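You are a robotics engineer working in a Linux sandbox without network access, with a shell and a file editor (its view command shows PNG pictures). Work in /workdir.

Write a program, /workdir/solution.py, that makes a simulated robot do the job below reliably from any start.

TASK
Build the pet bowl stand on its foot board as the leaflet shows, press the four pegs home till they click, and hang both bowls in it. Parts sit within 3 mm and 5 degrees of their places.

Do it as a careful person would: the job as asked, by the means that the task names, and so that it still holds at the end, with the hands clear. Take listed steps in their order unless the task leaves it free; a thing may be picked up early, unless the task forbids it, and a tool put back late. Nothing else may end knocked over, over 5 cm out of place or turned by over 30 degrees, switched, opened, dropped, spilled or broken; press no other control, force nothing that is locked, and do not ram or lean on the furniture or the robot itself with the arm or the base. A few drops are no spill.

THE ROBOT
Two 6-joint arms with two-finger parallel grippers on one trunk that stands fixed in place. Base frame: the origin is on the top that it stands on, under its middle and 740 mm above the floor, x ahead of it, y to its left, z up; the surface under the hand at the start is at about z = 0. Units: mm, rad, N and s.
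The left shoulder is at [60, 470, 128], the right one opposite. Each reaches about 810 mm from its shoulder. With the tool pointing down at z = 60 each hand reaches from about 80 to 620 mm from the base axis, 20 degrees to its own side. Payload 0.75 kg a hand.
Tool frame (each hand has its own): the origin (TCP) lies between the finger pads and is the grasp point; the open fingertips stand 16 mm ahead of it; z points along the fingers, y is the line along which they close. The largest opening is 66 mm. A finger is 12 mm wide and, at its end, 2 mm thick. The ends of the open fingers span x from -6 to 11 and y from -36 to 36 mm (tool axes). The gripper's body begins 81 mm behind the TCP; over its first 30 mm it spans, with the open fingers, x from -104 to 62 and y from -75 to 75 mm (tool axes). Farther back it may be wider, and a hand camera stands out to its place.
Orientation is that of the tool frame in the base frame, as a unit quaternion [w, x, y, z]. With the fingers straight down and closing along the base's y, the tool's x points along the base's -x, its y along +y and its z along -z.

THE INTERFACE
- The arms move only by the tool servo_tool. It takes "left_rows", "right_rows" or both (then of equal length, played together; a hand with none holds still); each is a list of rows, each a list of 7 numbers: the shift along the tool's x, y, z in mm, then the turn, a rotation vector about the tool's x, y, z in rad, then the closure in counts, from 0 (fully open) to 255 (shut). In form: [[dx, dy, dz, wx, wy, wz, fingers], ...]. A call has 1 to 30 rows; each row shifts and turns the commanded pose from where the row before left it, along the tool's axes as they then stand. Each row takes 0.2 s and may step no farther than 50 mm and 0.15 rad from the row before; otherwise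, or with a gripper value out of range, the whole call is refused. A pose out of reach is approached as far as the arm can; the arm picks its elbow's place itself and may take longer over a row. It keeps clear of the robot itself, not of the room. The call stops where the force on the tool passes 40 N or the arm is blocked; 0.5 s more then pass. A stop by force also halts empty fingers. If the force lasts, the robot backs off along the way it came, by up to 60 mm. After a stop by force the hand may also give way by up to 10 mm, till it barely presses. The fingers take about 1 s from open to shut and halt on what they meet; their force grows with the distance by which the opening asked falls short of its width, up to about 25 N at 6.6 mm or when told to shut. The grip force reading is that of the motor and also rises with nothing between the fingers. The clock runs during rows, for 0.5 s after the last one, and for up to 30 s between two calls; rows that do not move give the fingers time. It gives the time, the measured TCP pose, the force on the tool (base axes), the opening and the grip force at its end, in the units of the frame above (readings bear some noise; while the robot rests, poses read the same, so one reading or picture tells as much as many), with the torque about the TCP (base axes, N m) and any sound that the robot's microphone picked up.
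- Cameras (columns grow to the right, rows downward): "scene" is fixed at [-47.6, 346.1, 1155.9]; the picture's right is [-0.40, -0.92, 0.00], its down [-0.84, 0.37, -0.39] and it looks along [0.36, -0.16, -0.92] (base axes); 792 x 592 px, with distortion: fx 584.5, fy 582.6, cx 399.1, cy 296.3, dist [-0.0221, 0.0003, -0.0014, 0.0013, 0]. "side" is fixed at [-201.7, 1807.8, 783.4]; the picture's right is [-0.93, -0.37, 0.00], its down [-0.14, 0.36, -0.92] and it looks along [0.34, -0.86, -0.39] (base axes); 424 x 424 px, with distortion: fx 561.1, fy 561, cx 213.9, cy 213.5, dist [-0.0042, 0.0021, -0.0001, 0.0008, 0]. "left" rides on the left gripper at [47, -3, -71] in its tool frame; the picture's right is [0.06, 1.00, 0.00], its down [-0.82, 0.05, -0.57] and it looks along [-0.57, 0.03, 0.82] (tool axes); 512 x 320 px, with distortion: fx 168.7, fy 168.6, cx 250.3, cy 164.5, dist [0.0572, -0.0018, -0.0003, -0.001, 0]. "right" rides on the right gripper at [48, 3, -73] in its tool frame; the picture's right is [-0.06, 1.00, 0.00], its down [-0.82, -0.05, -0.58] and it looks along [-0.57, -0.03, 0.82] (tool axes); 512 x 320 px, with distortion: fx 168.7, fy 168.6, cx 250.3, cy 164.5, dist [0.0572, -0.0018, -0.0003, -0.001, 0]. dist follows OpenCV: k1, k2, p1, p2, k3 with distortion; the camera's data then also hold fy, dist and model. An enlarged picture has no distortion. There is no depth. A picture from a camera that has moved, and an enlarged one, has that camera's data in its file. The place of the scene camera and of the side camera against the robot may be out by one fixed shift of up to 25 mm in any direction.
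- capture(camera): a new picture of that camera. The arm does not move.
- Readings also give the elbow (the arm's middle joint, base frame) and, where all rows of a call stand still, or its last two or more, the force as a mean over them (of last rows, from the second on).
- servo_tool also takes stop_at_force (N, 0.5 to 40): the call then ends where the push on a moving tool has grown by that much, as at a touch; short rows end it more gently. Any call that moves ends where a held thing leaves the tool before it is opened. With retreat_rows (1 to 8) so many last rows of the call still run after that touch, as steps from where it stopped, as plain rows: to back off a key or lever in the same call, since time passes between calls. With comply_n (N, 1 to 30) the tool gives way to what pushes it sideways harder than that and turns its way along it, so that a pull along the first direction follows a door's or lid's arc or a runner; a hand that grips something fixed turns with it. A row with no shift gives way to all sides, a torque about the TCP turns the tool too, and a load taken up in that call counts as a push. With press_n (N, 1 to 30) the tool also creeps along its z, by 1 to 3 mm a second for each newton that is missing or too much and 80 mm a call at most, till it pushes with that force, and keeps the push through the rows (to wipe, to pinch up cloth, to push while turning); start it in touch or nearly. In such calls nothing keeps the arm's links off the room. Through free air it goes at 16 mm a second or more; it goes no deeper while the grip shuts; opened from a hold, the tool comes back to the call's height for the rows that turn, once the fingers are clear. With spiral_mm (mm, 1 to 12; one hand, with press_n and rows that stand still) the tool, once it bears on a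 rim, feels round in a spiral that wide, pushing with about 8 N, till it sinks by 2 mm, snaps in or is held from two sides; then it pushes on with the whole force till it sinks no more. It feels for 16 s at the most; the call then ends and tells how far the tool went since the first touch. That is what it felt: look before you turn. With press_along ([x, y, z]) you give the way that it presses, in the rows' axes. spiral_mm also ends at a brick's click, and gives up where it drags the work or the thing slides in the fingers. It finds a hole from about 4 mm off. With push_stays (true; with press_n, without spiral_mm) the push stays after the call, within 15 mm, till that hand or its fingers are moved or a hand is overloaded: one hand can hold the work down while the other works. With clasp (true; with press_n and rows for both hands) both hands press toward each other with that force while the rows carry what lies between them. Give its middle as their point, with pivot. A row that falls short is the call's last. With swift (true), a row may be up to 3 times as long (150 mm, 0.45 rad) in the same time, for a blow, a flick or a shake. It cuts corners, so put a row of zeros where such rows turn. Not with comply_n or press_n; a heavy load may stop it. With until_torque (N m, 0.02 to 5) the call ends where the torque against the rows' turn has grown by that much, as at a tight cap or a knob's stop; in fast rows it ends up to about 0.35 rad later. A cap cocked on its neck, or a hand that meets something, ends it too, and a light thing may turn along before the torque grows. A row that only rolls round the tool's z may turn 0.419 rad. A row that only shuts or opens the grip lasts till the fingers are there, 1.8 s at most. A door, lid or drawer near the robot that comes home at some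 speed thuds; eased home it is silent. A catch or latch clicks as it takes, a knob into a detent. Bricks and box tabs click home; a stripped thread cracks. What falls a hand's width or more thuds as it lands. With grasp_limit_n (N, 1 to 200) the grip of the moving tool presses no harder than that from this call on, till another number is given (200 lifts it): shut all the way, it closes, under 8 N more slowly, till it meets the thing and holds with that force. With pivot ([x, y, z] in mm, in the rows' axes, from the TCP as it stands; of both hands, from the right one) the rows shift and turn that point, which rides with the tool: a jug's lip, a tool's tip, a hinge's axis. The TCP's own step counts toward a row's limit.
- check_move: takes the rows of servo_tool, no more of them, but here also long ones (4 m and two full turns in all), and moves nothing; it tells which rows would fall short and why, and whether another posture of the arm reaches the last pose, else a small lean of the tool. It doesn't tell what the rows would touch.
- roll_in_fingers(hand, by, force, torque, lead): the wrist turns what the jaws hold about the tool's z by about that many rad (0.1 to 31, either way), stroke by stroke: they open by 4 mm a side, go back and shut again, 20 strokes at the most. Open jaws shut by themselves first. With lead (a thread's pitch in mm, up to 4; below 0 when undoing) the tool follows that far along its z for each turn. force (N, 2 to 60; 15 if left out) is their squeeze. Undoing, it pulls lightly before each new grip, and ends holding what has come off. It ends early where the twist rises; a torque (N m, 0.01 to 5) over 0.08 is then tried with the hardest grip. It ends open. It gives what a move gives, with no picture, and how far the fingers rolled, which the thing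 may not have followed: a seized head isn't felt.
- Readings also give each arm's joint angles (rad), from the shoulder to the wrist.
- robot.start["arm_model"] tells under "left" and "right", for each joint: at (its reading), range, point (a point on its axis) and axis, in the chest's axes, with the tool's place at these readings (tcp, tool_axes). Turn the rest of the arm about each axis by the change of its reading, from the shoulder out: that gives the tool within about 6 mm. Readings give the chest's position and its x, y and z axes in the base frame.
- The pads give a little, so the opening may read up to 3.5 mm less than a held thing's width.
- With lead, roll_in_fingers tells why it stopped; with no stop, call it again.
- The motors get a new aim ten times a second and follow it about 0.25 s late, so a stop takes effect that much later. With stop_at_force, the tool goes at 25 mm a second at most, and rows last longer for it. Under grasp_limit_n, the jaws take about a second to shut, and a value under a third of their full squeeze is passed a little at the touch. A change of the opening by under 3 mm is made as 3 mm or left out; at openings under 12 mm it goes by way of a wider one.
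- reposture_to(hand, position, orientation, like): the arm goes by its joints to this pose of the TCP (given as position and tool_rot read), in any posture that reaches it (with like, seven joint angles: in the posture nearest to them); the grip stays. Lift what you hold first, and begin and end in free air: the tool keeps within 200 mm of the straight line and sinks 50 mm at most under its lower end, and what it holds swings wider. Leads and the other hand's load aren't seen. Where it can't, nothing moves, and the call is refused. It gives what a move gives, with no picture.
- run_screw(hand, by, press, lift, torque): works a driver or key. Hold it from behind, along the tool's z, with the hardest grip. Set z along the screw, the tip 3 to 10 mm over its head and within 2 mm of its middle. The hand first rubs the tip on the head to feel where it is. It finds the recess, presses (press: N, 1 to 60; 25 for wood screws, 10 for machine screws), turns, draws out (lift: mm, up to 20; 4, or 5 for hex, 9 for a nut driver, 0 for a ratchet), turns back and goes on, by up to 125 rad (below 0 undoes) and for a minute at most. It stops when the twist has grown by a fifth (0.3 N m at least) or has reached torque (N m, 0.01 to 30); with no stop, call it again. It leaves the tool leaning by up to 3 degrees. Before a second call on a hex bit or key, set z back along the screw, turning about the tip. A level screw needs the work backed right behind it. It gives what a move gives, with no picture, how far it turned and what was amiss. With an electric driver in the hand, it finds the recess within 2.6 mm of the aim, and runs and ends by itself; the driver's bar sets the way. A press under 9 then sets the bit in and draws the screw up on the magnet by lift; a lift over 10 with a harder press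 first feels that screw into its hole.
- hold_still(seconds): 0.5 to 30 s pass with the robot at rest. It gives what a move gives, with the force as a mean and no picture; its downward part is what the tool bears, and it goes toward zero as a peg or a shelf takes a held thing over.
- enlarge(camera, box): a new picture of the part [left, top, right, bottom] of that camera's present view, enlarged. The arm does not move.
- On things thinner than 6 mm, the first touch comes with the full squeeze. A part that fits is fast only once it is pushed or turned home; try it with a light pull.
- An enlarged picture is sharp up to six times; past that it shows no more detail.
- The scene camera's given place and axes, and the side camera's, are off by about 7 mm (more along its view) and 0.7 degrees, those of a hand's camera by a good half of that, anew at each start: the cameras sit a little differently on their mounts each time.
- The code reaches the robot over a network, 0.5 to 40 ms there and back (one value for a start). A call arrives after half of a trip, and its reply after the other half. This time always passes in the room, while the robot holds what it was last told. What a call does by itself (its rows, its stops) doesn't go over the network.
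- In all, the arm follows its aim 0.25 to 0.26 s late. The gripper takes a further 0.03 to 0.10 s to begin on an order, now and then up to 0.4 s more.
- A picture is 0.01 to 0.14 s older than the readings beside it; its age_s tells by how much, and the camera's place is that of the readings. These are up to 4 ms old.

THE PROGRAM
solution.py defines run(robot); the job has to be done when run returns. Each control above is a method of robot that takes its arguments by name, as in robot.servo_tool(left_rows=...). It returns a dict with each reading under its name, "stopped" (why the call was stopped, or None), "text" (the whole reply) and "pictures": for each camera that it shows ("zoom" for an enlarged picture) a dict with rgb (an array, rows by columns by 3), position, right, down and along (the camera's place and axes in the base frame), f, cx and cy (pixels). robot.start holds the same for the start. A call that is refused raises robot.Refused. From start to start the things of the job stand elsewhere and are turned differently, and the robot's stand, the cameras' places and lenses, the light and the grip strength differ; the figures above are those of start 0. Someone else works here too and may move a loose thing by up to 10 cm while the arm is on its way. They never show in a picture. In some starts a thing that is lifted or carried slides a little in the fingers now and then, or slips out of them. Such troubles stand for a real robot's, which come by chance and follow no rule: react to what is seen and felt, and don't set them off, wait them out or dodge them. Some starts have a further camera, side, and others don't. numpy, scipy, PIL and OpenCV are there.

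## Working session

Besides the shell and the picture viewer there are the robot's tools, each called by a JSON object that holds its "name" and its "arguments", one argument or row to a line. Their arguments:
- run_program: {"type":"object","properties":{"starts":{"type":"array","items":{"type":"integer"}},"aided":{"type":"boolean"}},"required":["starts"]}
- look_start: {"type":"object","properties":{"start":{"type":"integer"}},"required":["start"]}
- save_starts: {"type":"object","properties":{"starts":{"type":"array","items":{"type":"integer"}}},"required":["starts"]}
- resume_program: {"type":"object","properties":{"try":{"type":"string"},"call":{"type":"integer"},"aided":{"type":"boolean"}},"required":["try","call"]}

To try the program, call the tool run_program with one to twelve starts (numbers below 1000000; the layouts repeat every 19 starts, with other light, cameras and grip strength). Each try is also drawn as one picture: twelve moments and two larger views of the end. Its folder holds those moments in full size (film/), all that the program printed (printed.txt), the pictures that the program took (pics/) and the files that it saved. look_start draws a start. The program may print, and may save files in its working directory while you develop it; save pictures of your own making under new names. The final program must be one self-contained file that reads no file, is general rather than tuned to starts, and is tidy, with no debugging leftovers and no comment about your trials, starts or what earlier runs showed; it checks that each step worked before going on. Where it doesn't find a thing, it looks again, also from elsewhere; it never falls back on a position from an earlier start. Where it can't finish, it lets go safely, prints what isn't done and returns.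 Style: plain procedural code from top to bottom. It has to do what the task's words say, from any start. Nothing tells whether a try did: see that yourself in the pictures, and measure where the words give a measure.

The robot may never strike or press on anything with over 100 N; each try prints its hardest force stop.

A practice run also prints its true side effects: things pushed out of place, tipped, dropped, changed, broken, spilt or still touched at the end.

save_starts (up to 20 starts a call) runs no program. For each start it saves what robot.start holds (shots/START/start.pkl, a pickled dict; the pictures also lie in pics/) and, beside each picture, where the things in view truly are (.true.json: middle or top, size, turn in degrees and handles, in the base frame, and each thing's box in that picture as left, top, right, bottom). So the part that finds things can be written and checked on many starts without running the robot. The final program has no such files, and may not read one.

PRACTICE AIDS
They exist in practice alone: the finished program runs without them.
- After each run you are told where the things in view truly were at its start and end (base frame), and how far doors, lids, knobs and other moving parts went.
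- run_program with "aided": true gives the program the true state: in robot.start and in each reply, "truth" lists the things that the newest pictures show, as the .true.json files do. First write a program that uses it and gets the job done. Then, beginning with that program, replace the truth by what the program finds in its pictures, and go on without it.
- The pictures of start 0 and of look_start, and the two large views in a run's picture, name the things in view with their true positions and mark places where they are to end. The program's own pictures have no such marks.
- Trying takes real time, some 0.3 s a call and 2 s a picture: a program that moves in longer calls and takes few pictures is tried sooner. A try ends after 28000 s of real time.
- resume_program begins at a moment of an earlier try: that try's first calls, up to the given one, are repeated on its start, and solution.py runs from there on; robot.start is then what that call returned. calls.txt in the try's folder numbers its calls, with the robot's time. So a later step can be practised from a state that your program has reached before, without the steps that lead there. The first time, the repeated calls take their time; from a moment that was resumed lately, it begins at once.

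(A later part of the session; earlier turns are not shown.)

```bash
cd /workdir; cat src/a_kin.py src/b_solid.py src/c_fit.py
```

```text
import functools
import itertools

import cv2
import numpy as np
from scipy.spatial.transform import Rotation

# ---------------------------------------------------------------- poses (mm, 4 x 4 matrices)

EX, EY, EZ = np.eye(3)


def unit(v):
    v = np.asarray(v, float)
    return v / np.linalg.norm(v)


def rot(v):
    return cv2.Rodrigues(np.asarray(v, float))[0]


def rotvec(R):
    return Rotation.from_matrix(R[:3, :3]).as_rotvec()


def pose(p=(0, 0, 0), R=None):
    T = np.eye(4)
    T[:3, 3] = p
    if R is not None:
        T[:3, :3] = R
    return T


def turned(axis, degrees):
    return pose(R=rot(axis * np.radians(degrees)))


def facing(p, z, y):
    """The pose at p with this z axis, and its y axis as near to y as can be."""
    z = unit(z)
    x = unit(np.cross(y, z))
    return pose(p, np.column_stack([x, np.cross(z, x), z]))


def inv(T):
    return pose(-T[:3, :3].T @ T[:3, 3], T[:3, :3].T)


def apply(T, pts):
    return np.asarray(pts, float) @ T[:3, :3].T + T[:3, 3]


def wrap(a):
    return (a + np.pi) % (2 * np.pi) - np.pi


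def twist(x):
    return pose(x[:3], rot(x[3:]))


def untwist(T):
    return np.r_[T[:3, 3], rotvec(T)]


def adjoint(T):
    """Carries a small twist from T's frame to the frame that T is given in."""
    (x, y, z), A = T[:3, 3], np.zeros((6, 6))
    A[:3, :3] = A[3:, 3:] = T[:3, :3]
    A[:3, 3:] = np.array([[0, -z, y], [z, 0, -x], [-y, x, 0]]) @ T[:3, :3]
    return A


def blend(A, B, s):
    return pose(A[:3, 3] + s * (B[:3, 3] - A[:3, 3]), A[:3, :3] @ rot(s * rotvec(inv(A) @ B)))


def gap(A, B):
    """Distance (mm) and angle (degrees) between two poses."""
    c = ((A[:3, :3] * B[:3, :3]).sum() - 1) / 2
    return np.linalg.norm(A[:3, 3] - B[:3, 3]), np.degrees(np.arccos(min(max(c, -1), 1)))


def doubt(shift, turn):
    """Covariance of a twist from its spread along (mm) and about (degrees) the three axes."""
    return np.diag(np.r_[np.ones(3) * shift, np.radians(np.ones(3) * turn)] ** 2 + 1e-12)


def spread(T, shift, turn, frame=None):
    """The same in T's frame, for a spread given in another frame (by default the base's axes at T)."""
    A = adjoint(inv(T) @ (pose(T[:3, 3]) if frame is None else frame))
    return A @ doubt(shift, turn) @ A.T


# ---------------------------------------------------------------- the arms' kinematics

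SHOULDER = {'left': np.array([60., 470, 128]), 'right': np.array([60., -470, 128])}
SIDE = {'left': -1, 'right': 1}
OTHER = {'left': 'right', 'right': 'left'}
UPPER, CRANK, FORE, HAND = 305.9, 0.1959, 300.0, 199.7
Q_MIN = np.array([-3.054, -1.815, 0.035, -3.054, -1.833, -3.054])
Q_MAX = np.array([3.054, 1.222, 3.107, 3.054, 2.199, 3.054])


def link_frames(hand, q):
    """Poses of the upper arm, the forearm, the rolled forearm at the wrist, and the tool."""
    s, R1 = SIDE[hand], rot(EZ * SIDE[hand] * q[0])
    upper = pose(SHOULDER[hand], R1 @ rot(EY * (q[1] + CRANK)))
    fore = pose(upper[:3, 3] + upper[:3, 2] * UPPER, R1 @ rot(EY * (q[1] + q[2])))
    wrist = pose(fore[:3, 3] + fore[:3, 2] * FORE, fore[:3, :3] @ rot(EZ * s * q[3]))
    R6 = wrist[:3, :3] @ rot(EY * q[4]) @ rot(EZ * s * q[5])
    return upper, fore, wrist, pose(wrist[:3, 3] + R6[:, 2] * HAND, R6)


def fk(hand, q):
    return link_frames(hand, q)[3]


def jacobian(hand, q, point=(0, 0, 0)):
    """How a point of the tool shifts and the tool turns with each joint, in the base's axes."""
    (upper, fore, wrist, tool), s = link_frames(hand, q), SIDE[hand]
    points = np.array([T[:3, 3] for T in (upper, upper, fore, wrist, wrist, wrist)])
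    axes = np.array([s * EZ, upper[:3, 1], fore[:3, 1], s * fore[:3, 2], wrist[:3, 1], s * tool[:3, 2]])
    return np.vstack([np.cross(axes, apply(tool, point) - points).T, axes.T])


def ik(hand, T, near=None):
    """Joint angles for a tool pose (elbow up), or None if it is too far."""
    s = SIDE[hand]
    w = T[:3, 3] - T[:3, 2] * HAND - SHOULDER[hand]
    r, d = np.hypot(w[0], w[1]), np.linalg.norm(w)
    if d > UPPER + FORE - 0.01 or d < 20:
        return None
    turn = np.arctan2(w[1], w[0])
    bend = np.arccos((d * d - UPPER ** 2 - FORE ** 2) / (2 * UPPER * FORE))
    lean = np.arctan2(r, w[2]) - np.arctan2(FORE * np.sin(bend), UPPER + FORE * np.cos(bend))
    M = (rot(EZ * turn) @ rot(EY * (lean + bend))).T @ T[:3, :3]
    a, b, c = np.arctan2(M[1, 2], M[0, 2]), np.arccos(min(max(M[2, 2], -1), 1)), np.arctan2(M[2, 1], -M[2, 0])
    q = np.array([s * turn, lean - CRANK, bend + CRANK, s * a, b, s * c])
    if near is not None:
        if near[4] < 0:
            q[3:] = q[3] + np.pi, -b, q[5] + np.pi
        q[[0, 3, 5]] = (near + wrap(q - near))[[0, 3, 5]]
    return q


def read_pose(reply, hand):
    w, x, y, z = reply[hand + '_tool_rot']
    return pose(reply[hand + '_position'], Rotation.from_quat([x, y, z, w]).as_matrix())


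def read_joints(reply, hand):
    """The joint angles of a reply, sharpened by the tool's pose, which is given more finely."""
    q = np.delete(np.array(reply[hand + '_joint angles'], float), 2)
    T, read = fk(hand, q), read_pose(reply, hand)
    weight = np.r_[np.full(6, 1 / 3e-4), np.full(3, 1 / 0.05), np.full(3, 1 / 6e-4)]
    miss = np.r_[np.zeros(6), read[:3, 3] - T[:3, 3], rotvec(read @ inv(T))]
    return q + np.linalg.lstsq(np.vstack([np.eye(6), jacobian(hand, q)]) * weight[:, None], miss * weight, rcond=None)[0]


# ---------------------------------------------------------------- six-sided solids, for clearance and for lines of sight

def solid(low, high, step=12.0):
    """The solid between two level rectangles (x0, x1, y0, y1, z): its planes, skin points and ball."""
    corners = np.array([[[[r[i], r[2 + j], r[4]] for r in (low, high)] for j in (0, 1)] for i in (0, 1)], float)
    centre, planes = corners.mean((0, 1, 2)), []
    for axis, end in np.ndindex(3, 2):
        face = np.take(corners, end, axis)
        n = unit(np.cross(face[1, 1] - face[0, 0], face[1, 0] - face[0, 1]))
        n *= np.sign(n @ (face[0, 0] - centre))
        planes.append(np.r_[n, -n @ face[0, 0]])
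    shares = [np.linspace(0, 1, int(np.linalg.norm(np.diff(corners, axis=k), axis=3).mean() / step) + 2) for k in range(3)]
    grid = np.stack(np.meshgrid(*shares), -1).reshape(-1, 3)
    u, v, w = (np.c_[1 - s, s] for s in grid[(grid % 1 == 0).any(1)].T)
    return dict(planes=np.array(planes), skin=np.einsum('ni,nj,nk,ijkd->nd', u, v, w, corners), centre=centre,
                radius=np.linalg.norm(corners - centre, axis=3).max())


def box(x0, x1, y0, y1, z0, z1, step=12.0):
    return solid((x0, x1, y0, y1, z0), (x0, x1, y0, y1, z1), step)


def walls_of(bodies, grow=0.0):
    """The planes, in the base frame, of a list of (solid, pose)."""
    return np.array([s['planes'] @ inv(T) for s, T in bodies]).reshape(-1, 6, 4) - [0, 0, 0, grow]


def heights(walls, pts):
    return walls[..., :3] @ np.transpose(pts) + walls[..., 3:]


def clearance(bodies, walls, enough=40.0):
    """The least distance from the bodies to the walls, or enough if it is more than that."""
    centres = [apply(T, s['centre']) for s, T in bodies]
    close = heights(walls, centres).max(1) - [s['radius'] for s, _ in bodies] < enough
    return min([enough] + [heights(walls[near], apply(T, s['skin'])).max(1).min()
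                           for (s, T), near in zip(bodies, close.T) if near.any()])


def screened(walls, pts, eye):
    """Which points the walls hide from the eye."""
    if walls is None or not len(walls) or not len(pts):
        return np.zeros(len(pts), bool)
    a, b = heights(walls, pts), heights(walls, [eye])
    t = a / np.where(np.abs(a - b) < 1e-9, 1e-9, a - b)
    enter, leave = np.where(a > 0, t, 0).max(1), np.where(b > 0, t, 1).min(1)
    return ((enter < leave) & ~((a > 0) & (b > 0)).any(1)).any(0)


FINGERS = {s: [solid((a, b, *sorted((s * c, s * d)), z0), (e, f, *sorted((s * g, s * h)), z1), step)
               for a, b, c, d, z0, e, f, g, h, z1, step in ((-10.3, 13.3, 0, 13.4, -10, -0.7, 9.4, 0, 1.5, 16.3, 4.5),
                                                            (-20, 19.5, 2, 25.5, -36, -10.3, 13.3, 0, 13.4, -10, 9),
                                                            (-26, 30.5, 4, 28, -52, -20, 19.5, 2, 25.5, -36, 12),
                                                            (-26, 30.5, 5, 28, -82, -26, 30.5, 4, 28, -52, 14))] for s in (1, -1)}
PALM = [box(-24, 24, -76, 76, -106, -81, 16), box(-106, -30, -24, 24, -140, -88, 18), box(-36, 30, -34, 34, -225, -106, 22)]
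HAND_CAMERA = box(22, 66, -13, 13, -94, -66)
UPPER_ARM, FOREARM = box(-75, 30, -42, 42, -20, 330, 45), box(-32, 32, -34, 34, -25, 290, 32)
PEDESTAL = [box(-65, 65, -65, 65, -128, 35), box(-120, 120, -120, 120, -128, -112), box(-220, -60, -70, 70, -128, -60)]
BENCH_TOP, POST = box(-900, 1500, -1500, 1500, -100, 0, 2000), box(-150, 55, -55, 55, 0, 900, 2000)
NEXT_BENCH = box(60, 1500, -1500, -660, 0, 260, 2000)


def hand_bodies(T, width):
    """The hand's solids with its tool at T: the eight of the fingers first, its camera last."""
    sides = {s: T @ pose(EY * s * width / 2) for s in FINGERS}
    return [(f, sides[s]) for s in FINGERS for f in FINGERS[s]] + [(s, T) for s in PALM + [HAND_CAMERA]]


# ---------------------------------------------------------------- shapes as edge points

def edge_points(a, b, n1, n2, r, step=2.0):
    """Rows of point, direction, the two faces' normals and the rounding, along one edge."""
    a, b = np.asarray(a, float), np.asarray(b, float)
    n = max(1, int(round((np.linalg.norm(b - a) - 2 * abs(r)) / step)))
    d = unit(b - a)
    a, b = a + d * abs(r), b - d * abs(r)
    return [np.r_[a + (b - a) * (i + 0.5) / n, d, n1, n2, r] for i in range(n)]


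def ring_points(centre, radius, up, out, r=0.0, step=2.0):
    """The same for a level circle; up and out (+1 or -1) give its two faces."""
    n = max(16, int(2 * np.pi * radius / step))
    rows = []
    for a in (np.arange(n) + 0.5) * 2 * np.pi / n:
        e = np.array([np.cos(a), np.sin(a), 0])
        rows.append(np.r_[centre + radius * e, np.cross(EZ, e), up * EZ, out * e, r])
    return rows


def block_shape(solids, cuts=(), bevel=0.3, step=2.0):
    """Edge points and filled cells of boxes (x0, x1, y0, y1, z0, z1) with boxes cut out."""
    every = np.array(list(solids) + list(cuts), float).reshape(-1, 3, 2)
    marks = [np.unique(every[:, k]) for k in range(3)]
    mid = np.stack(np.meshgrid(*[(m[1:] + m[:-1]) / 2 for m in marks], indexing='ij'), -1)
    inside = [((mid > b[:, 0]) & (mid < b[:, 1])).all(-1) for b in every]
    filled = np.any(inside[:len(solids)], 0) & ~np.any(inside[len(solids):] + [np.zeros_like(inside[0])], 0)
    padded, rows, axes = np.pad(filled, 1), [], np.eye(3)
    for k in range(3):
        i, j = (k + 1) % 3, (k + 2) % 3
        grid = padded.transpose(k, i, j)
        for u, v in np.ndindex(len(marks[i]), len(marks[j])):
            four = grid[1:-1, u:u + 2, v:v + 2].reshape(-1, 4)
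            code = np.where(four.sum(1) == 1, four.argmax(1), np.where(four.sum(1) == 3, 4 + four.argmin(1), -1))
            ends = np.r_[0, np.flatnonzero(np.diff(code)) + 1, len(code)]
            for lo, hi in zip(ends, ends[1:]):
                c = code[lo]
                if c >= 0:
                    s = 1 if c < 4 else -1
                    at = marks[i][u] * axes[i] + marks[j][v] * axes[j]
                    rows += edge_points(at + marks[k][lo] * axes[k], at + marks[k][hi] * axes[k],
                                        s * (1 - c % 4 // 2 * 2) * axes[i], s * (1 - c % 2 * 2) * axes[j],
                                        bevel if c < 4 else -1e-3, step)
    boxes = []
    for u, v in np.ndindex(filled.shape[1:]):
        ends = np.flatnonzero(np.diff(np.r_[0, filled[:, u, v], 0]))
        boxes += [[marks[0][[lo, hi]], marks[1][u:u + 2], marks[2][v:v + 2]] for lo, hi in ends.reshape(-1, 2)]
    return dict(edges=np.array(rows), boxes=np.array(boxes), holes=[], rods=[])


def hidden(shape, pts, eye, behind=False):
    """Which points (in the shape's frame) the shape hides from the eye, or lies behind."""
    ray = (eye - pts) * (-3.0 if behind else 1.0)
    ray[np.abs(ray) < 1e-9] = 1e-9
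    out = np.zeros(len(pts), bool)
    if len(shape['boxes']):
        t = (shape['boxes'][None] - pts[:, None, :, None]) / ray[:, None, :, None]
        t0, t1 = np.maximum(t.min(3).max(2), 0), np.minimum(t.max(3).min(2), 1)
        hit = t1 > t0
        for x, y, radius in shape['holes']:
            free = [np.hypot(pts[:, :1] + s * ray[:, :1] - x, pts[:, 1:2] + s * ray[:, 1:2] - y) < radius for s in (t0, t1)]
            hit &= ~(free[0] & free[1])
        out |= hit.any(1)
    for radius, z0, z1 in shape['rods']:
        t = np.sort((np.array([z0, z1]) - pts[:, 2:]) / ray[:, 2:], 1).clip(0, 1)
        near = (-(pts[:, :2] * ray[:, :2]).sum(1) / (ray[:, :2] ** 2).sum(1)).clip(t[:, 0], t[:, 1])
        out |= (t[:, 1] > t[:, 0]) & (np.linalg.norm(pts[:, :2] + near[:, None] * ray[:, :2], axis=1) < radius)
    return out


def visible_edges(shape, eye, up):
    """Point, direction, outward normal, outline flag, level (1 upper, -1 lower) and rounding of the edge points that face the eye."""
    E = shape['edges']
    P, D, N1, N2, r = E[:, :3], E[:, 3:6], E[:, 6:9], E[:, 9:12], E[:, 12:]
    centre = P - r * (N1 + N2)
    ray = eye - centre
    dist = np.linalg.norm(ray, axis=1, keepdims=True)
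    ray = ray / dist
    a, b = (ray * N1).sum(1), (ray * N2).sum(1)
    rod = ~N1.any(1)
    outline = rod | ((r[:, 0] >= 0) & (np.minimum(a, b) < 0))
    side = np.cross(D, ray)
    side /= np.linalg.norm(side, axis=1, keepdims=True) + 1e-9
    side *= np.where(rod | ((side * (N1 + N2)).sum(1) > 0), 1, -1)[:, None]
    N = np.where(outline[:, None], side, (N1 + N2) * 0.7071)
    N[rod] += ray[rod] * (r / dist)[rod]
    P = centre + r * N
    keep = (rod | np.where(r[:, 0] >= 0, np.maximum(a, b) > 0.03, np.minimum(a, b) > 0.1))
    keep &= np.abs((D * ray).sum(1)) < 0.995
    keep[keep] = ~hidden(shape, P[keep] + N[keep] * (0.25 + 0.45 * r[keep] * ~rod[keep, None]), eye)
    level = ((N1 + N2) @ up * (r[:, 0] >= 0)).round() * (np.abs(D @ up) < 0.3)
    return P[keep], D[keep], side[keep], outline[keep], level[keep], r[keep, 0]


# ---------------------------------------------------------------- pictures

def as_view(pic):
    R = np.column_stack([pic['right'], pic['down'], pic['along']])
    u, _, vt = np.linalg.svd(R)
    return dict(T=pose(pic['position'], u @ vt), f=np.array([pic['f'], pic.get('fy', pic['f'])]),
                c=np.array([pic['cx'], pic['cy']]), dist=pic.get('dist'),
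                rgb=cv2.GaussianBlur(pic['rgb'].astype(np.float32), (0, 0), 0.7))


def pixels(view, pts):
    """Pixels of points given in the camera's frame."""
    xy = pts[..., :2] / np.maximum(pts[..., 2:], 1e-3)
    if view['dist'] is not None:
        k1, k2, p1, p2 = view['dist'][:4]
        x, y = xy[..., 0].clip(-2.5, 2.5), xy[..., 1].clip(-2.5, 2.5)
        rr = x * x + y * y
        g = 1 + k1 * rr + k2 * rr * rr
        xy = np.stack([x * g + 2 * p1 * x * y + p2 * (rr + 2 * x * x), y * g + p1 * (rr + 2 * y * y) + 2 * p2 * x * y], -1)
    return xy * view['f'] + view['c']


def project(view, pts):
    return pixels(view, apply(inv(view['T']), pts))


def in_picture(view, uv, margin=2):
    h, w = view['rgb'].shape[:2]
    return (uv[..., 0] > margin) & (uv[..., 0] < w - 1 - margin) & (uv[..., 1] > margin) & (uv[..., 1] < h - 1 - margin)


def sample(img, uv):
    uv = np.asarray(uv, np.float32)
    flat = uv.reshape(len(uv), -1, 2)
    out = cv2.remap(img, flat[..., 0], flat[..., 1], cv2.INTER_LINEAR, borderMode=cv2.BORDER_REPLICATE)
    return out.reshape(uv.shape[:-1] + img.shape[2:])
```

```bash
cd /workdir; cat src/d_loc.py src/e_parts.py; cat tmp/lg.sh build.sh; ls runs | tail -8
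```

```text
def chroma(rgb):
    x = np.log(rgb + 6.0)
    return np.stack([x[..., 0] - x[..., 1], x[..., 1] - x[..., 2]], -1)


def bench_colour(view):
    """The chroma of the bare bench in a picture that shows much of it."""
    grid = np.stack(np.meshgrid(np.arange(120, 600, 10.), np.arange(-450, 650, 10.), [0.]), -1).reshape(-1, 3)
    seen = apply(inv(view['T']), grid)
    uv = pixels(view, seen)
    rgb = sample(view['rgb'], uv[in_picture(view, uv) & (seen[:, 2] > 50)])
    c, light = chroma(rgb), rgb.mean(1)
    plain = (c[:, 0] < np.percentile(c[:, 0], 40)) & (light > 0.6 * np.median(light))
    return np.median(c[plain], 0)


def material_map(view, material):
    """How much each pixel looks like the material, 0 to 1."""
    if material not in view:
        if 'chroma' not in view:
            view['chroma'] = chroma(view['rgb']) - view['grey']
        a, b, light = view['chroma'][..., 0], view['chroma'][..., 1], view['rgb'].mean(2)
        ramp = lambda x, lo, hi: ((x - lo) / (hi - lo)).clip(0, 1)
        glare = ramp(light, 190, 240)
        if material == 'pine':
            m = ramp(0.5 * a + b + 0.09 * glare, 0.10, 0.22) * ramp(a - 0.45 * b, 0.21, 0.13)
        elif material == 'board':
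            m = ramp(a - 0.3 * b + 0.05 * glare, 0.14, 0.24) * ramp(b - 0.35 * a, -0.02, 0.06)
        elif material == 'beech':
            m = ramp(a + 0.06 * glare, 0.13, 0.20) * ramp(b + 0.06 * glare, 0.12, 0.20) * ramp(a - 0.5 * b + 0.03 * glare, 0.03, 0.09)
        elif material == 'peg':
            m = ramp(a, 0.14, 0.30) * ramp(a - 1.2 * b, 0.02, 0.12) * ramp(light, 150, 120)
        elif material == 'finger':
            ratio = np.log((view['rgb'] + 12) / (view['open'] + 12))
            m = ramp(np.abs(ratio - np.median(ratio[:len(ratio) // 3], (0, 1))).max(2), 0.05, 0.18)
        else:
            m = ramp(b + 0.3 * np.abs(a), 0.0, -0.04) * ramp(light, 60, 90)
        view[material] = m.astype(np.float32)
    return view[material]


def outline_field(view, material):
    """For each of twelve outward directions, the distance to the material's nearest such outline."""
    key = material + ' outline'
    if key not in view:
        m = cv2.GaussianBlur(material_map(view, material), (0, 0), 1.0)
        gx, gy = cv2.Sobel(m, cv2.CV_32F, 1, 0), cv2.Sobel(m, cv2.CV_32F, 0, 1)
        solid = (m > 0.5).astype(np.uint8)
        rim = (solid > cv2.erode(solid, np.ones((3, 3), np.uint8))) & (np.hypot(gx, gy) > 0.4)
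        v, u = np.nonzero(rim)
        angle = np.arctan2(-gy[v, u], -gx[v, u])
        field = np.empty((12,) + m.shape, np.uint8)
        for k in range(12):
            near = np.abs(wrap(angle - k * np.pi / 6)) < 0.42
            img = np.ones(m.shape, np.uint8)
            img[v[near], u[near]] = 0
            field[k] = 2 * cv2.distanceTransform(img, cv2.DIST_L2, 3).clip(0, 127)
        view[key] = field
    return view[key]


def edges_in_view(view, shape, T, walls=None, fine=True):
    """The edge points of a shape that a picture shows, with their pixels and outward normals there.

    A fine fit leaves out a lower edge where the upper one, which shows better, runs close beside it, and blunt inner edges."""
    eye = view['T'][:3, 3]
    P, D, N, outline, level, rounding = visible_edges(shape, apply(inv(T), eye), T[2, :3])
    C = inv(view['T']) @ T
    seen = apply(C, P)
    uv = pixels(view, seen)
    along = pixels(view, apply(C, P + 0.1 * D)) - uv
    length = np.linalg.norm(along, axis=1) + 1e-9
    normal = along[:, ::-1] * [1, -1] / length[:, None]
    normal *= np.where(((pixels(view, apply(C, P + 0.1 * N)) - uv) * normal).sum(1) < 0, -1, 1)[:, None]
    keep = in_picture(view, uv, 3) & (seen[:, 2] > 25)
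    if fine:
        lower, upper = np.flatnonzero(keep & (level < 0)), np.flatnonzero(keep & (level > 0) & ~outline)
        apart = uv[lower, None] - uv[upper]
        near = np.maximum(7, 3 * view['f'][0] / seen[lower, 2:])
        beside = (np.abs((apart * normal[lower, None]).sum(2)) < near) & (np.abs(D[lower] @ D[upper].T) > 0.9)
        beside &= np.linalg.norm(apart, axis=2) < 1.5 * near + 1.5 * np.abs(P[lower] @ T[2, :3] - (P[upper] @ T[2, :3])[:, None]).T * view['f'][0] / seen[lower, 2:]
        keep[lower[beside.any(1)]], outline[upper[beside.any(0)]] = False, True
        keep &= outline | (rounding < 0.7)
    keep[keep] = ~screened(walls, apply(T, P[keep] + 0.4 * N[keep]), eye)
    return P[keep], N[keep], outline[keep], uv[keep], normal[keep], length[keep] * 10, level[keep]


def stands_clear(view, pts):
    """Which points have no other part of the same material behind them."""
    eye = view['T'][:3, 3]
    return ~screened(view.get('backdrop'), eye + 4 * (pts - eye), eye)


def outline_points(view, shape, T, walls=None):
    """Some points of a shape's outline: in its frame, their pixels, their outward directions (of twelve) and weights."""
    P, N, outline, uv, normal, *_ = edges_in_view(view, shape, T, walls, False)
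    outline[outline] = ~hidden(shape, P[outline] + 1.2 * N[outline], apply(inv(T), view['T'][:3, 3]), True)
    outline[outline] = stands_clear(view, apply(T, P[outline] + 1.2 * N[outline]))
    pick = np.flatnonzero(outline)[np.linspace(0, outline.sum() - 1, min(outline.sum(), 80)).astype(int)]
    bins = np.round(np.arctan2(normal[pick, 1], normal[pick, 0]) * 6 / np.pi).astype(int) % 12
    weight = np.bincount(bins, minlength=12)[bins] ** -0.45
    return P[pick], uv[pick], bins, weight / max(weight.sum(), 1e-9)


def outline_match(view, shape, T):
    """How well a shape's outline lies on its material's, 0 to 1."""
    _, uv, bins, weight = outline_points(view, shape, T)
    u, v = (uv + 0.5).astype(int).T
    return 1 / (1 + (outline_field(view, shape['material'])[bins, v, u] / 4.0) ** 2) @ weight


def search(view, shape, T, cov, walls=None, count=900):
    """Coarse pose: of many drawn from the prior, the one whose outline best matches the material's."""
    field, rng = outline_field(view, shape['material']), np.random.default_rng(0)
    root, C = np.linalg.cholesky(cov + 1e-12 * np.eye(6)), inv(view['T']) @ T
    mean, scatter, best = np.zeros(6), np.eye(6) * 1.3, 0.0
    for turn in range(6 if count > 400 else 4):
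        P, _, bins, weight = outline_points(view, shape, T @ twist(root @ mean), walls)
        if len(P) < 8:
            break
        z = mean + rng.standard_normal((count * (2 if turn == 0 else 1), 6)) @ np.linalg.cholesky(scatter).T
        z[0] = mean
        x = z @ root.T
        moved = P @ (C[:3, :3] @ Rotation.from_rotvec(x[:, 3:]).as_matrix()).transpose(0, 2, 1)
        uv = pixels(view, moved + apply(C, x[:, :3])[:, None])
        reach = max(1.5, 0.3 * np.median(np.linalg.norm(uv - uv[0], axis=2)))
        inside = in_picture(view, uv)
        at = np.where(inside[..., None], uv + 0.5, 0).astype(int)
        score = np.where(inside, 1 / (1 + (field[bins, at[..., 1], at[..., 0]] / (2 * reach)) ** 2), 0.3) @ weight
        order = np.argsort(0.002 * (z ** 2).sum(1) - score)[:25]
        mean, best = z[order[0]], score[order[0]]
        scatter = (z[order] - mean).T @ (z[order] - mean) / 25 + 1e-5 * np.eye(6)
    return T @ twist(root @ mean), best


def find_edges(view, material, uv, normal, outline, level, reach):
    """Offsets (px) along the normals, and weights, of the three likeliest edges at each point."""
    s = np.arange(-reach - 2.5, reach + 2.51, 0.5)
    at = uv[:, None] + s[None, :, None] * normal[:, None]
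    side = normal[:, None, ::-1] * [1, -1]
    rgb = sum(sample(view['rgb'], at + k * side) for k in (-1.2, 0, 1.2)) / 3
    own = sample(material_map(view, material), at)
    g = np.linalg.norm(rgb[:, 2:] - rgb[:, :-2], axis=2) * 100 / (rgb[:, 1:-1].mean(2) + 30)
    left, mid, right = g[:, 3:-5], g[:, 4:-4], g[:, 5:-3]
    inner, outer = own[:, :-10], own[:, 10:]
    sides = np.where(outline[:, None], inner * (1 - 0.5 * outer), 0.5 * inner * outer)
    strength = mid / (mid + 10) * np.where(level[:, None] > 0, np.maximum(sides, 0.8 * np.maximum(inner, outer * ~outline[:, None])), sides)
    strength *= (mid >= left) & (mid > right) & (mid > 1.5)
    offset = s[5:-5] + 0.25 * (left - right) / np.minimum(left - 2 * mid + right, -1e-6)
    top = np.argsort(-strength, 1)[:, :3]
    return np.take_along_axis(offset, top, 1), np.take_along_axis(strength, top, 1)


def refine(views, shape, T, prior, cov, walls=None, start=1.5):
    """Fine pose from the edges in the pictures: the pose, its covariance and the share of outline found."""
    info, post, share = np.linalg.inv(cov + 1e-12 * np.eye(6)), cov, 0.0
    for slack in (start, 0.6 * start, 0.35 * start, 0.3, 0.25):
        found = []
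        for view in views:
            P, N, outline, uv, normal, scale, level = edges_in_view(view, shape, T, walls)
            if len(P):
                C = inv(view['T']) @ T
                px = view['f'][0] / apply(C, P)[:, 2]
                tol = np.maximum(slack * px, 0.4 + 0.6 * slack)
                offset, strength = find_edges(view, shape['material'], uv, normal, outline, level, int(min(2.5 * np.median(tol) + 1, 30)))
                move = [pixels(view, apply(C, P + 0.01 * e)) - uv for e in np.eye(3)]
                J = np.column_stack([(m * normal).sum(1) * 100 for m in move])
                noise = np.hypot(0.3, 0.2 * px) * np.sqrt(np.maximum(1, 3 / scale)) * np.where((level < 0) & (apply(T, P)[:, 2] < 5), 2.5, 1)
                due = outline * np.where(stands_clear(view, apply(T, P + N)), 1, 0.3)
                found.append((np.c_[J, np.cross(P, J)], offset, strength, tol, noise, due))
        if not found:
            return T, cov, 0.0
        J, offset, strength, tol, noise, due = map(np.concatenate, zip(*found))
        away, x, rows = untwist(inv(prior) @ T), np.zeros(6), np.arange(len(J))
        for _ in range(4):
            miss = offset - (J @ x)[:, None]
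            vote = strength / (1 + (miss / tol[:, None]) ** 2) ** 2
            pick = vote.argmax(1)
            w = vote[rows, pick] / noise ** 2
            post = np.linalg.inv(J.T @ (J * w[:, None]) + info)
            x = post @ (J.T @ (w * offset[rows, pick]) - info @ away)
        T = T @ twist(x)
        good = ((np.abs(miss) < 2 * tol[:, None]) & (strength > 0.12)).any(1)
        share = good @ due / max(due.sum(), 10)
    return T, post, share


# ---------------------------------------------------------------- the parts (origin in the middle, z up as built)

CORNERS = [(145 * i, 66 * j) for i in (-1, 1) for j in (-1, 1)]
BOWL_HOLES = [(-70, 0), (70, 0)]
HOLDER_HOLES = [(x, 0) for x in (-66, -22, 22, 66)]


def lying(axis, quarters):
    return rot(axis * quarters * np.pi / 2)


def rail_shape(length, body, height, cuts=()):
    h = height / 2
    return block_shape([(-body / 2, body / 2, -7, 7, -h, h), (-length / 2, length / 2, -4, 4, -h, h)], cuts, 0.9)


def with_rings(shape, rings):
    return dict(shape, edges=np.vstack([shape['edges']] + rings))


def leg_shape():
    shape = block_shape([(-15, 15, -15, 15, -36.7, 53.5), (-8, 8, -8, 8, -53.5, -36.7)],
                        [(7.6, 16, -4.25, 4.25, 25.7, 54), (-4.25, 4.25, 7.6, 16, 25.7, 54)], 0.3, 1.5)
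    return with_rings(shape, [ring_points(EZ * 53.5, 4.25, 1, -1)])


def top_shape():
    shape = block_shape([(-170, 170, -85, 85, -7, 7)], bevel=0.6, step=3)
    E = shape['edges']
    holes = [(x, y, 56.5) for x, y in BOWL_HOLES] + [(x, y, 4.75) for x, y in CORNERS]
    shape.update(edges=E[(np.abs(E[:, 0]) < 163) | (np.abs(E[:, 1]) < 78)], holes=holes)
    return with_rings(shape, [ring_points([x, y, 7 * up], r, up, -1, 0.2, 3) for x, y, r in holes for up in (1, -1)])


def peg_shape():
    rows = ring_points(EZ * 21, 9, 1, 1, 2.6) + ring_points(EZ * 7, 9, -1, 1, 0.4) + ring_points(EZ * -21, 4, -1, 1, 1.6)
    for radius, lo, hi in ((9, 8, 18.5), (4, -19, 6)):
        rows += [np.r_[0, 0, z, way * EZ, np.zeros(6), radius] for z in np.arange(lo, hi, 1.3) for way in (1, -1)]
    return dict(edges=np.array(rows), boxes=[], holes=[], rods=[(8.6, 7.2, 19), (3.7, -19.5, 7.2)])


def bowl_shape():
    return dict(edges=np.array(ring_points(EZ * 20.5, 63.5, 1, 1, 0.8, 3)), boxes=[], holes=[], rods=[])


def holder_shape():
    shape = block_shape([(-85, 85, -15, 15, -10, 10)], step=3)
    return with_rings(shape, [ring_points([x, y, 10], 4.4, 1, -1) for x, y in HOLDER_HOLES])


def board_shape():
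    return block_shape([(-170, 170, -85, 85, -12, 12)], [(x - 8.5, x + 8.5, y - 8.5, y + 8.5, -6, 13) for x, y in CORNERS], 0.3, 2.5)


def finger_shape(width):
    """The outline of the two fingers as their hand's camera sees it, in the tool's frame."""
    wires = [((14.2, 13.1, -9.3), (9.4, 1.3, 16.1)), ((9.4, 0, 16.1), (-0.7, 0, 16.3)), ((-0.7, 0, 16.3), (-22.9, 6.3, -45))]
    rows = []
    for side in (1, -1):
        for wire in np.add(wires, [0, width / 2, 0]) * [1, side, 1]:
            rows += edge_points(*wire[::side], np.zeros(3), np.zeros(3), 0.0, 1.5)[1:-1]
    return dict(edges=np.array(rows), boxes=[], holes=[], rods=[], material='finger', half=(15, 40, 20))


def rail_rests(height):
    return [pose((0, 0, height / 2)), pose((0, 0, 7), lying(EX, 1))]


# rests: the ways it can lie on the bench; twins: turns that look alike from afar; same: turns that change nothing.
HALF_TURNS = [np.eye(3), lying(EZ, 2), lying(EX, 2), lying(EY, 2)]
SHAPES = {
    'board': dict(board_shape(), material='board', count=1, half=(170, 85, 12), rests=[pose((0, 0, 12))]),
    'top': dict(top_shape(), material='pine', count=1, half=(170, 85, 7), rests=[pose((0, 0, 7))]),
    'holder': dict(holder_shape(), material='beech', count=1, half=(85, 15, 10), rests=[pose((0, 0, 10))]),
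    'leg': dict(leg_shape(), material='pine', count=4, half=(15, 15, 53.5), rests=[pose((0, 0, 15), lying(EY, 1))],
                twins=[lying(EZ, k) for k in range(4)]),
    'long rail': dict(rail_shape(272.6, 258.6, 28, [(-4.25, 4.25, 2.1, 8, -6, 15)]), material='pine', count=2,
                      half=(136.3, 7, 14), rests=rail_rests(28), twins=HALF_TURNS),
    'end rail': dict(rail_shape(114.6, 100.6, 28), material='pine', count=2, half=(57.3, 7, 14), rests=rail_rests(28)),
    'cross rail': dict(rail_shape(126.6, 116.6, 20), material='pine', count=1, half=(63.3, 7, 10), rests=rail_rests(20)),
    'peg': dict(peg_shape(), material='peg', count=4, half=(9, 9, 21), rests=[pose((0, 0, 7.6), rot(EY * np.radians(80)))]),
    'bowl': dict(bowl_shape(), material='steel', count=2, half=(63.5, 63.5, 20.5), rests=[pose((0, 0, 20.5))]),
}


def hull_solids(kind):
    x, y, z = SHAPES[kind]['half']
    if kind == 'bowl':
        return [(solid((-47, 47, -21, 21, -z), (-61, 61, -26, 26, z)), turned(EZ, 45 * k)) for k in range(4)]
    if kind == 'peg':
        return [(box(-8.5, 8.5, -8.5, 8.5, 7, z, 6), np.eye(4)), (box(-4, 4, -4, 4, -z, 7, 6), np.eye(4))]
    if kind == 'leg':
        return [(box(-x, x, -y, y, -36.7, z), np.eye(4)), (box(-8, 8, -8, 8, -z, -36.7), np.eye(4))]
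    return [(box(-x, x, -y, y, -z, z), np.eye(4))]


HULLS = {kind: hull_solids(kind) for kind in SHAPES}
#!/bin/bash
# tmp/lg.sh run [from to]
awk -v a=${2:-0} -v b=${3:-99999} '$1>=a && $1<=b' runs/$1/dbg.txt | grep -E "STEP|REPLY|dip|bear|feel|turned|lined|lower|letgo|inspect|press|-> [a-z]|NO PLAN|LOST|Error|${4:-XXX}" | sed -e "s/np.float64//; s/'//g; s/  */ /g" | cut -c1-150
#!/bin/sh
# ./build.sh            final program
# ./build.sh tmp/m.py   dev program with main(robot) in that file (tmp/dev.py holds the tracing)
cd /workdir
if [ -n "$1" ]; then cat src/[a-w]_*.py src/x_dev.py tmp/dev.py "$1" > solution.py; else cat src/[a-w]_*.py > solution.py; fi
python3 -m py_compile solution.py && rm -rf __pycache__
019_start0
020_start0
021_start0
022_start0
023_start0
023_start2
023_start7
023_start9
```

```bash
cd /workdir; tmp/lg.sh 023_start9 295 700 | head -120
```

```text
295 325 inspect True [-0.7 -0. -0.2 0.4 0.8 -0.3] [-0.2] sd [0.4 0.3 0.4 0.2 0.2 0.5]
295 325 STEP {do: pick, hand: left, name: long rail 2, opening: 32, chain: [(left, 0)]} 0.3
306 345 STEP {do: place, hand: left, seat: 5, opening: 40.9, chain: [(left, 152)]} 0.0
313 356 lower None [-2.8 0.1 36. -0.1 2.4 0.1] [41.6 30.4] F [0.0, -1.1, 2.8]
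323 362 lined 133.0 tilt 2 [-0.9 -0.2 37. -0.7 2.1 -0. ] [41.9 32.1] F [-0.3, 0.8, -2.5]
324 363 dip 9.1 None [-0.6 -0.6 29.2 0.5 2.3 0.3] [34.5 24. ] F [-0.4, 1.9, 1.5]
326 363 lower out [1 0] 0 [-0.8 -0.5 29.2 0.7 1.8 0.3] [33.4 24.9]
327 364 lower None [ 0.9 -0.8 27.4 0.1 2.2 0.3] [32.6 22.3] F [1.7, -8.0, 0.3]
333 366 lined -133.0 tilt 2 [ 1.7 0.5 26.6 -0.5 2.3 0. ] [32. 21.1] F [2.4, -8.3, 1.8]
334 368 dip 9.0 None [ 1.5 0.7 17.6 0.8 2.6 0.1] [23.6 11.7] F [-0.6, -0.8, 1.4]
336 368 lower out [0 0] 0 [ 1.4 0.7 17.7 1. 2.6 0.1] [23.7 11.8]
337 370 lower None [-0.1 0.4 8.6 0.2 0.2 0.1] [9.1 8.1] F [1.6, -4.1, 2.1]
339 370 lower out [0 0] 0 [-0.2 0.4 8.4 0.3 0.3 0.1] [9.1 7.8]
340 371 lower None [-0.5 0.1 2. -0.1 0.2 0.1] [2.5 1.5] F [1.1, 0.0, 4.0]
342 371 lower out [0 0] 0 [-0.5 0.1 2.1 0. 0.2 -0. ] [2.5 1.6]
342 371 letgo [-0.5 0.1 2.1 0. 0.2 -0. ] [2.5 1.6] F [1.1, 0.0, 4.0]
348 375 inspect True [ 0.1 0.2 0.1 0.9 -0.1 -0. ] [-0. 0.3] sd [0.3 0.2 0.3 0.7 0.2 0.1]
348 375 STEP {do: pick, hand: left, name: long rail 1, opening: 42, chain: [(left, 6)]} 0.6
351 384 close_in left long rail 1 . 42 -> turned otherwise 
351 384 pick . -> turned otherwise 
351 384 STEP {do: pick, hand: left, name: long rail 1, opening: 42, chain: [(left, 40)]} 0.6
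360 392 STEP {do: place, hand: left, seat: 6, opening: 40.9, chain: [(left, 152)]} 0.3
361 392 REPLY servo_tool [stopped in row 5 (left hand): the held thing left the tool; the commanded pose is now the measured one]
361 394 travel left . -> stopped in row 5 (left hand): the held thing left the tool; the commanded pose is now the measured one 
361 394 place . -> slipped out 
371 405 STEP {do: pick, hand: left, name: long rail 1, opening: 42, chain: [(left, 38)]} 0.5
391 434 STEP {do: place, hand: left, seat: 6, opening: 40.9, chain: [(left, 152)]} 0.5
400 454 lower None [ 0.3 0.5 35.8 -0.2 -1.7 -0.1] [31.9 39.7] F [-1.0, -0.9, 3.5]
407 456 lined -133.0 tilt 1 [ 1. -0.4 35.2 1.3 -2. -0.1] [30.7 39.8] F [2.6, -4.8, 1.9]
408 458 dip 7.7 None [ 1.3 -0.5 26.4 -1.1 -1.9 -0.3] [21.9 30.8] F [-0.3, 1.3, -0.3]
410 458 lower out [0 1] 0 [ 1.3 -0.5 26. -1.1 -2.1 -0.3] [21.2 30.8]
411 460 lower None [-2.1 0.9 26.7 -0.2 -2.2 0.1] [21.6 31.7] F [1.2, -5.4, -0.1]
418 462 lined 133.0 tilt 1 [-2. -0.2 26.3 1.1 -2.1 0.1] [21.4 31.2] F [1.4, -5.9, 1.4]
419 464 dip 8.2 None [-2. -0.8 17.2 -1.4 -2.1 -0.1] [12.3 22. ] F [-1.0, 3.1, 1.2]
421 464 lower out [0 0] 0 [-2.1 -0.7 17.2 -1.4 -1.8 -0.2] [12.9 21.5]
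422 465 lower None [-1.2 0.3 9.4 -0.1 0.1 -0. ] [9.7 9.1] F [2.4, -6.2, 1.7]
424 465 lower out [0 0] 0 [-1.2 0.5 9.2 -0.2 0. -0. ] [9.3 9.1]
425 467 lower None [-0.7 0.6 1.1 -0.2 0.2 -0.1] [1.5 0.7] F [1.5, 0.7, 4.8]
427 467 lower out [0 0] 0 [-0.9 0.4 1.2 -0.3 0.2 0. ] [1.6 0.8]
427 467 letgo [-0.9 0.4 1.2 -0.3 0.2 0. ] [1.6 0.8] F [1.5, 0.7, 4.8]
433 472 inspect True [ 0. 0.7 1. -0. -0.2 0.1] [0.6 1.3] sd [0.3 0.3 0.3 0.9 0.2 0.1]
443 489 STEP {do: pick, hand: left, name: end rail 2, opening: 42, chain: [(left, 0)]} 0.0
461 510 STEP {do: place, hand: left, seat: 7, opening: 40.9, chain: [(left, 60)]} 0.0
470 531 lower None [-1.4 -0.9 36. 0. -4.6 0.1] [31.6 40.4] F [-0.4, 5.4, -2.9]
480 536 lined -54.0 tilt 4 [-0.5 -1.1 35.3 0.1 -4.1 -1. ] [31.5 39.2] F [-0.4, -3.7, 2.4]
481 538 dip 8.5 None [-0.1 -0.5 28.8 -0.4 -5.4 -0.5] [23.7 33.9] F [0.1, 1.3, 1.7]
483 538 lower out [0 1] 0 [-0.1 -0.4 28.2 -0.3 -5.2 -0.5] [23.4 33.2]
484 539 lower None [-2.6 -0.7 27. -0.3 -5.1 0.2] [22.2 31.9] F [0.0, 6.7, -2.3]
490 540 lined 54.0 tilt 5 [-2.2 -0.4 26.2 -0.3 -5.1 0.2] [21.4 31.2] F [-1.2, -4.3, 1.6]
491 542 dip 8.2 None [-1.6 -0.5 17.7 -0.9 -6.8 0.3] [11.4 24.1] F [1.2, -0.1, 4.8]
493 542 lower out [0 0] 0 [-1.6 -0.5 17.7 -0.9 -6.8 0.3] [11.4 24.1]
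494 545 lower None [-2.4 -0.5 12.8 0.1 0.7 0.1] [13.5 12.2] F [-0.2, -7.7, 6.3]
496 545 lower out [0 1] 1 [ -3.1 -0.2 13.6 0.1 -21.6 0.3] [-5.4 34.6]
497 549 lower None [-2.8 -0.4 26.8 0.1 -5.2 0. ] [21.9 31.7] F [-1.6, -6.5, 2.5]
504 552 lined 54.0 tilt 17 [-2.5 0.3 28.1 -0.1 -4.8 -0.6] [23.7 32.7] F [-1.9, -5.7, 0.8]
505 553 dip 9.7 None [-2.6 0.6 16.6 -0.9 -6.6 -0.5] [10.5 22.9] F [0.0, 0.6, 7.1]
507 553 lower out [0 1] 1 [ -3.3 0.6 18.1 -1. -14.9 -0.4] [ 4.6 32.5]
508 556 lower None [-3.6 0.7 26.3 0.1 -5. 0.1] [21.6 31.1] F [-1.9, -5.7, 1.7]
514 558 lined 54.0 tilt 26 [-3. 1.1 26.5 0.1 -5.8 0.1] [21.1 32. ] F [-0.9, -5.7, 1.4]
515 559 dip 9.0 None [-3.1 1.5 16.2 -1.3 -7.3 -0.1] [ 9.5 23.2] F [2.8, 1.4, 4.9]
517 559 lower out [0 0] 0 [-3.1 1.5 16.2 -1.3 -7.3 -0.1] [ 9.5 23.2]
518 562 lower None [-3.1 1.1 11.5 1. 0.8 0. ] [12.3 10.7] F [-2.4, -7.1, 6.4]
520 562 lower out [0 1] 1 [ -3.8 1. 10.4 1.1 -24.9 0.1] [-11.2 34.6]
521 567 lower None [-2.3 2.3 27.6 0.3 -5.2 -0. ] [22.7 32.6] F [-2.1, -5.9, 0.7]
531 572 lined 54.0 tilt 52 [-3.6 1.8 25.1 0.8 -5.3 -0.3] [20.1 30.1] F [4.9, 3.5, -1.9]
532 574 dip 7.1 None [-4.1 3.1 19.6 -0.2 -6.2 -0.2] [13.8 25.5] F [3.9, 4.0, 1.8]
533 575 dip 2.5 None [-4.4 3. 19.3 -0.7 -6.5 -0.3] [13.3 25.5] F [3.0, 4.2, 2.2]
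535 575 lower out [0 1] 0 [-4.3 3.2 19.7 -0.6 -8. -0.4] [12.3 27.4]
536 577 lower None [-2.8 -1.4 26.9 0.3 -5.3 0. ] [22. 32.] F [-2.0, -6.4, 0.1]
542 578 lined 54.0 tilt 54 [-2.3 -1. 27.2 0.9 -4.7 0.2] [22.8 31.7] F [-4.2, -4.7, 0.1]
543 580 dip 8.7 None [-2.4 -1.8 18.9 -0.3 -6.1 0. ] [13.2 24.8] F [2.1, 1.9, 7.0]
544 581 dip 1.8 None [-2.8 -1.8 18.3 -0.4 -6.1 0. ] [12.6 24.1] F [0.7, 2.8, 7.2]
546 581 lower out [0 1] 1 [-2.9 -1.8 18.3 -0.4 -7.7 -0. ] [11.1 25.7]
547 583 lower None [-2.4 2.8 27.3 0.2 -5.5 0. ] [22.1 32.5] F [3.7, 1.0, -0.9]
547 583 insert_rail left end rail 2 7 -> out of reach cpu 6.6
548 585 lower None [-0.6 3.2 58.4 0.8 -5.6 -0.1] [53.2 63.8] F [0.0, -0.3, -6.0]
548 585 place . -> out of reach cpu 7.8
```

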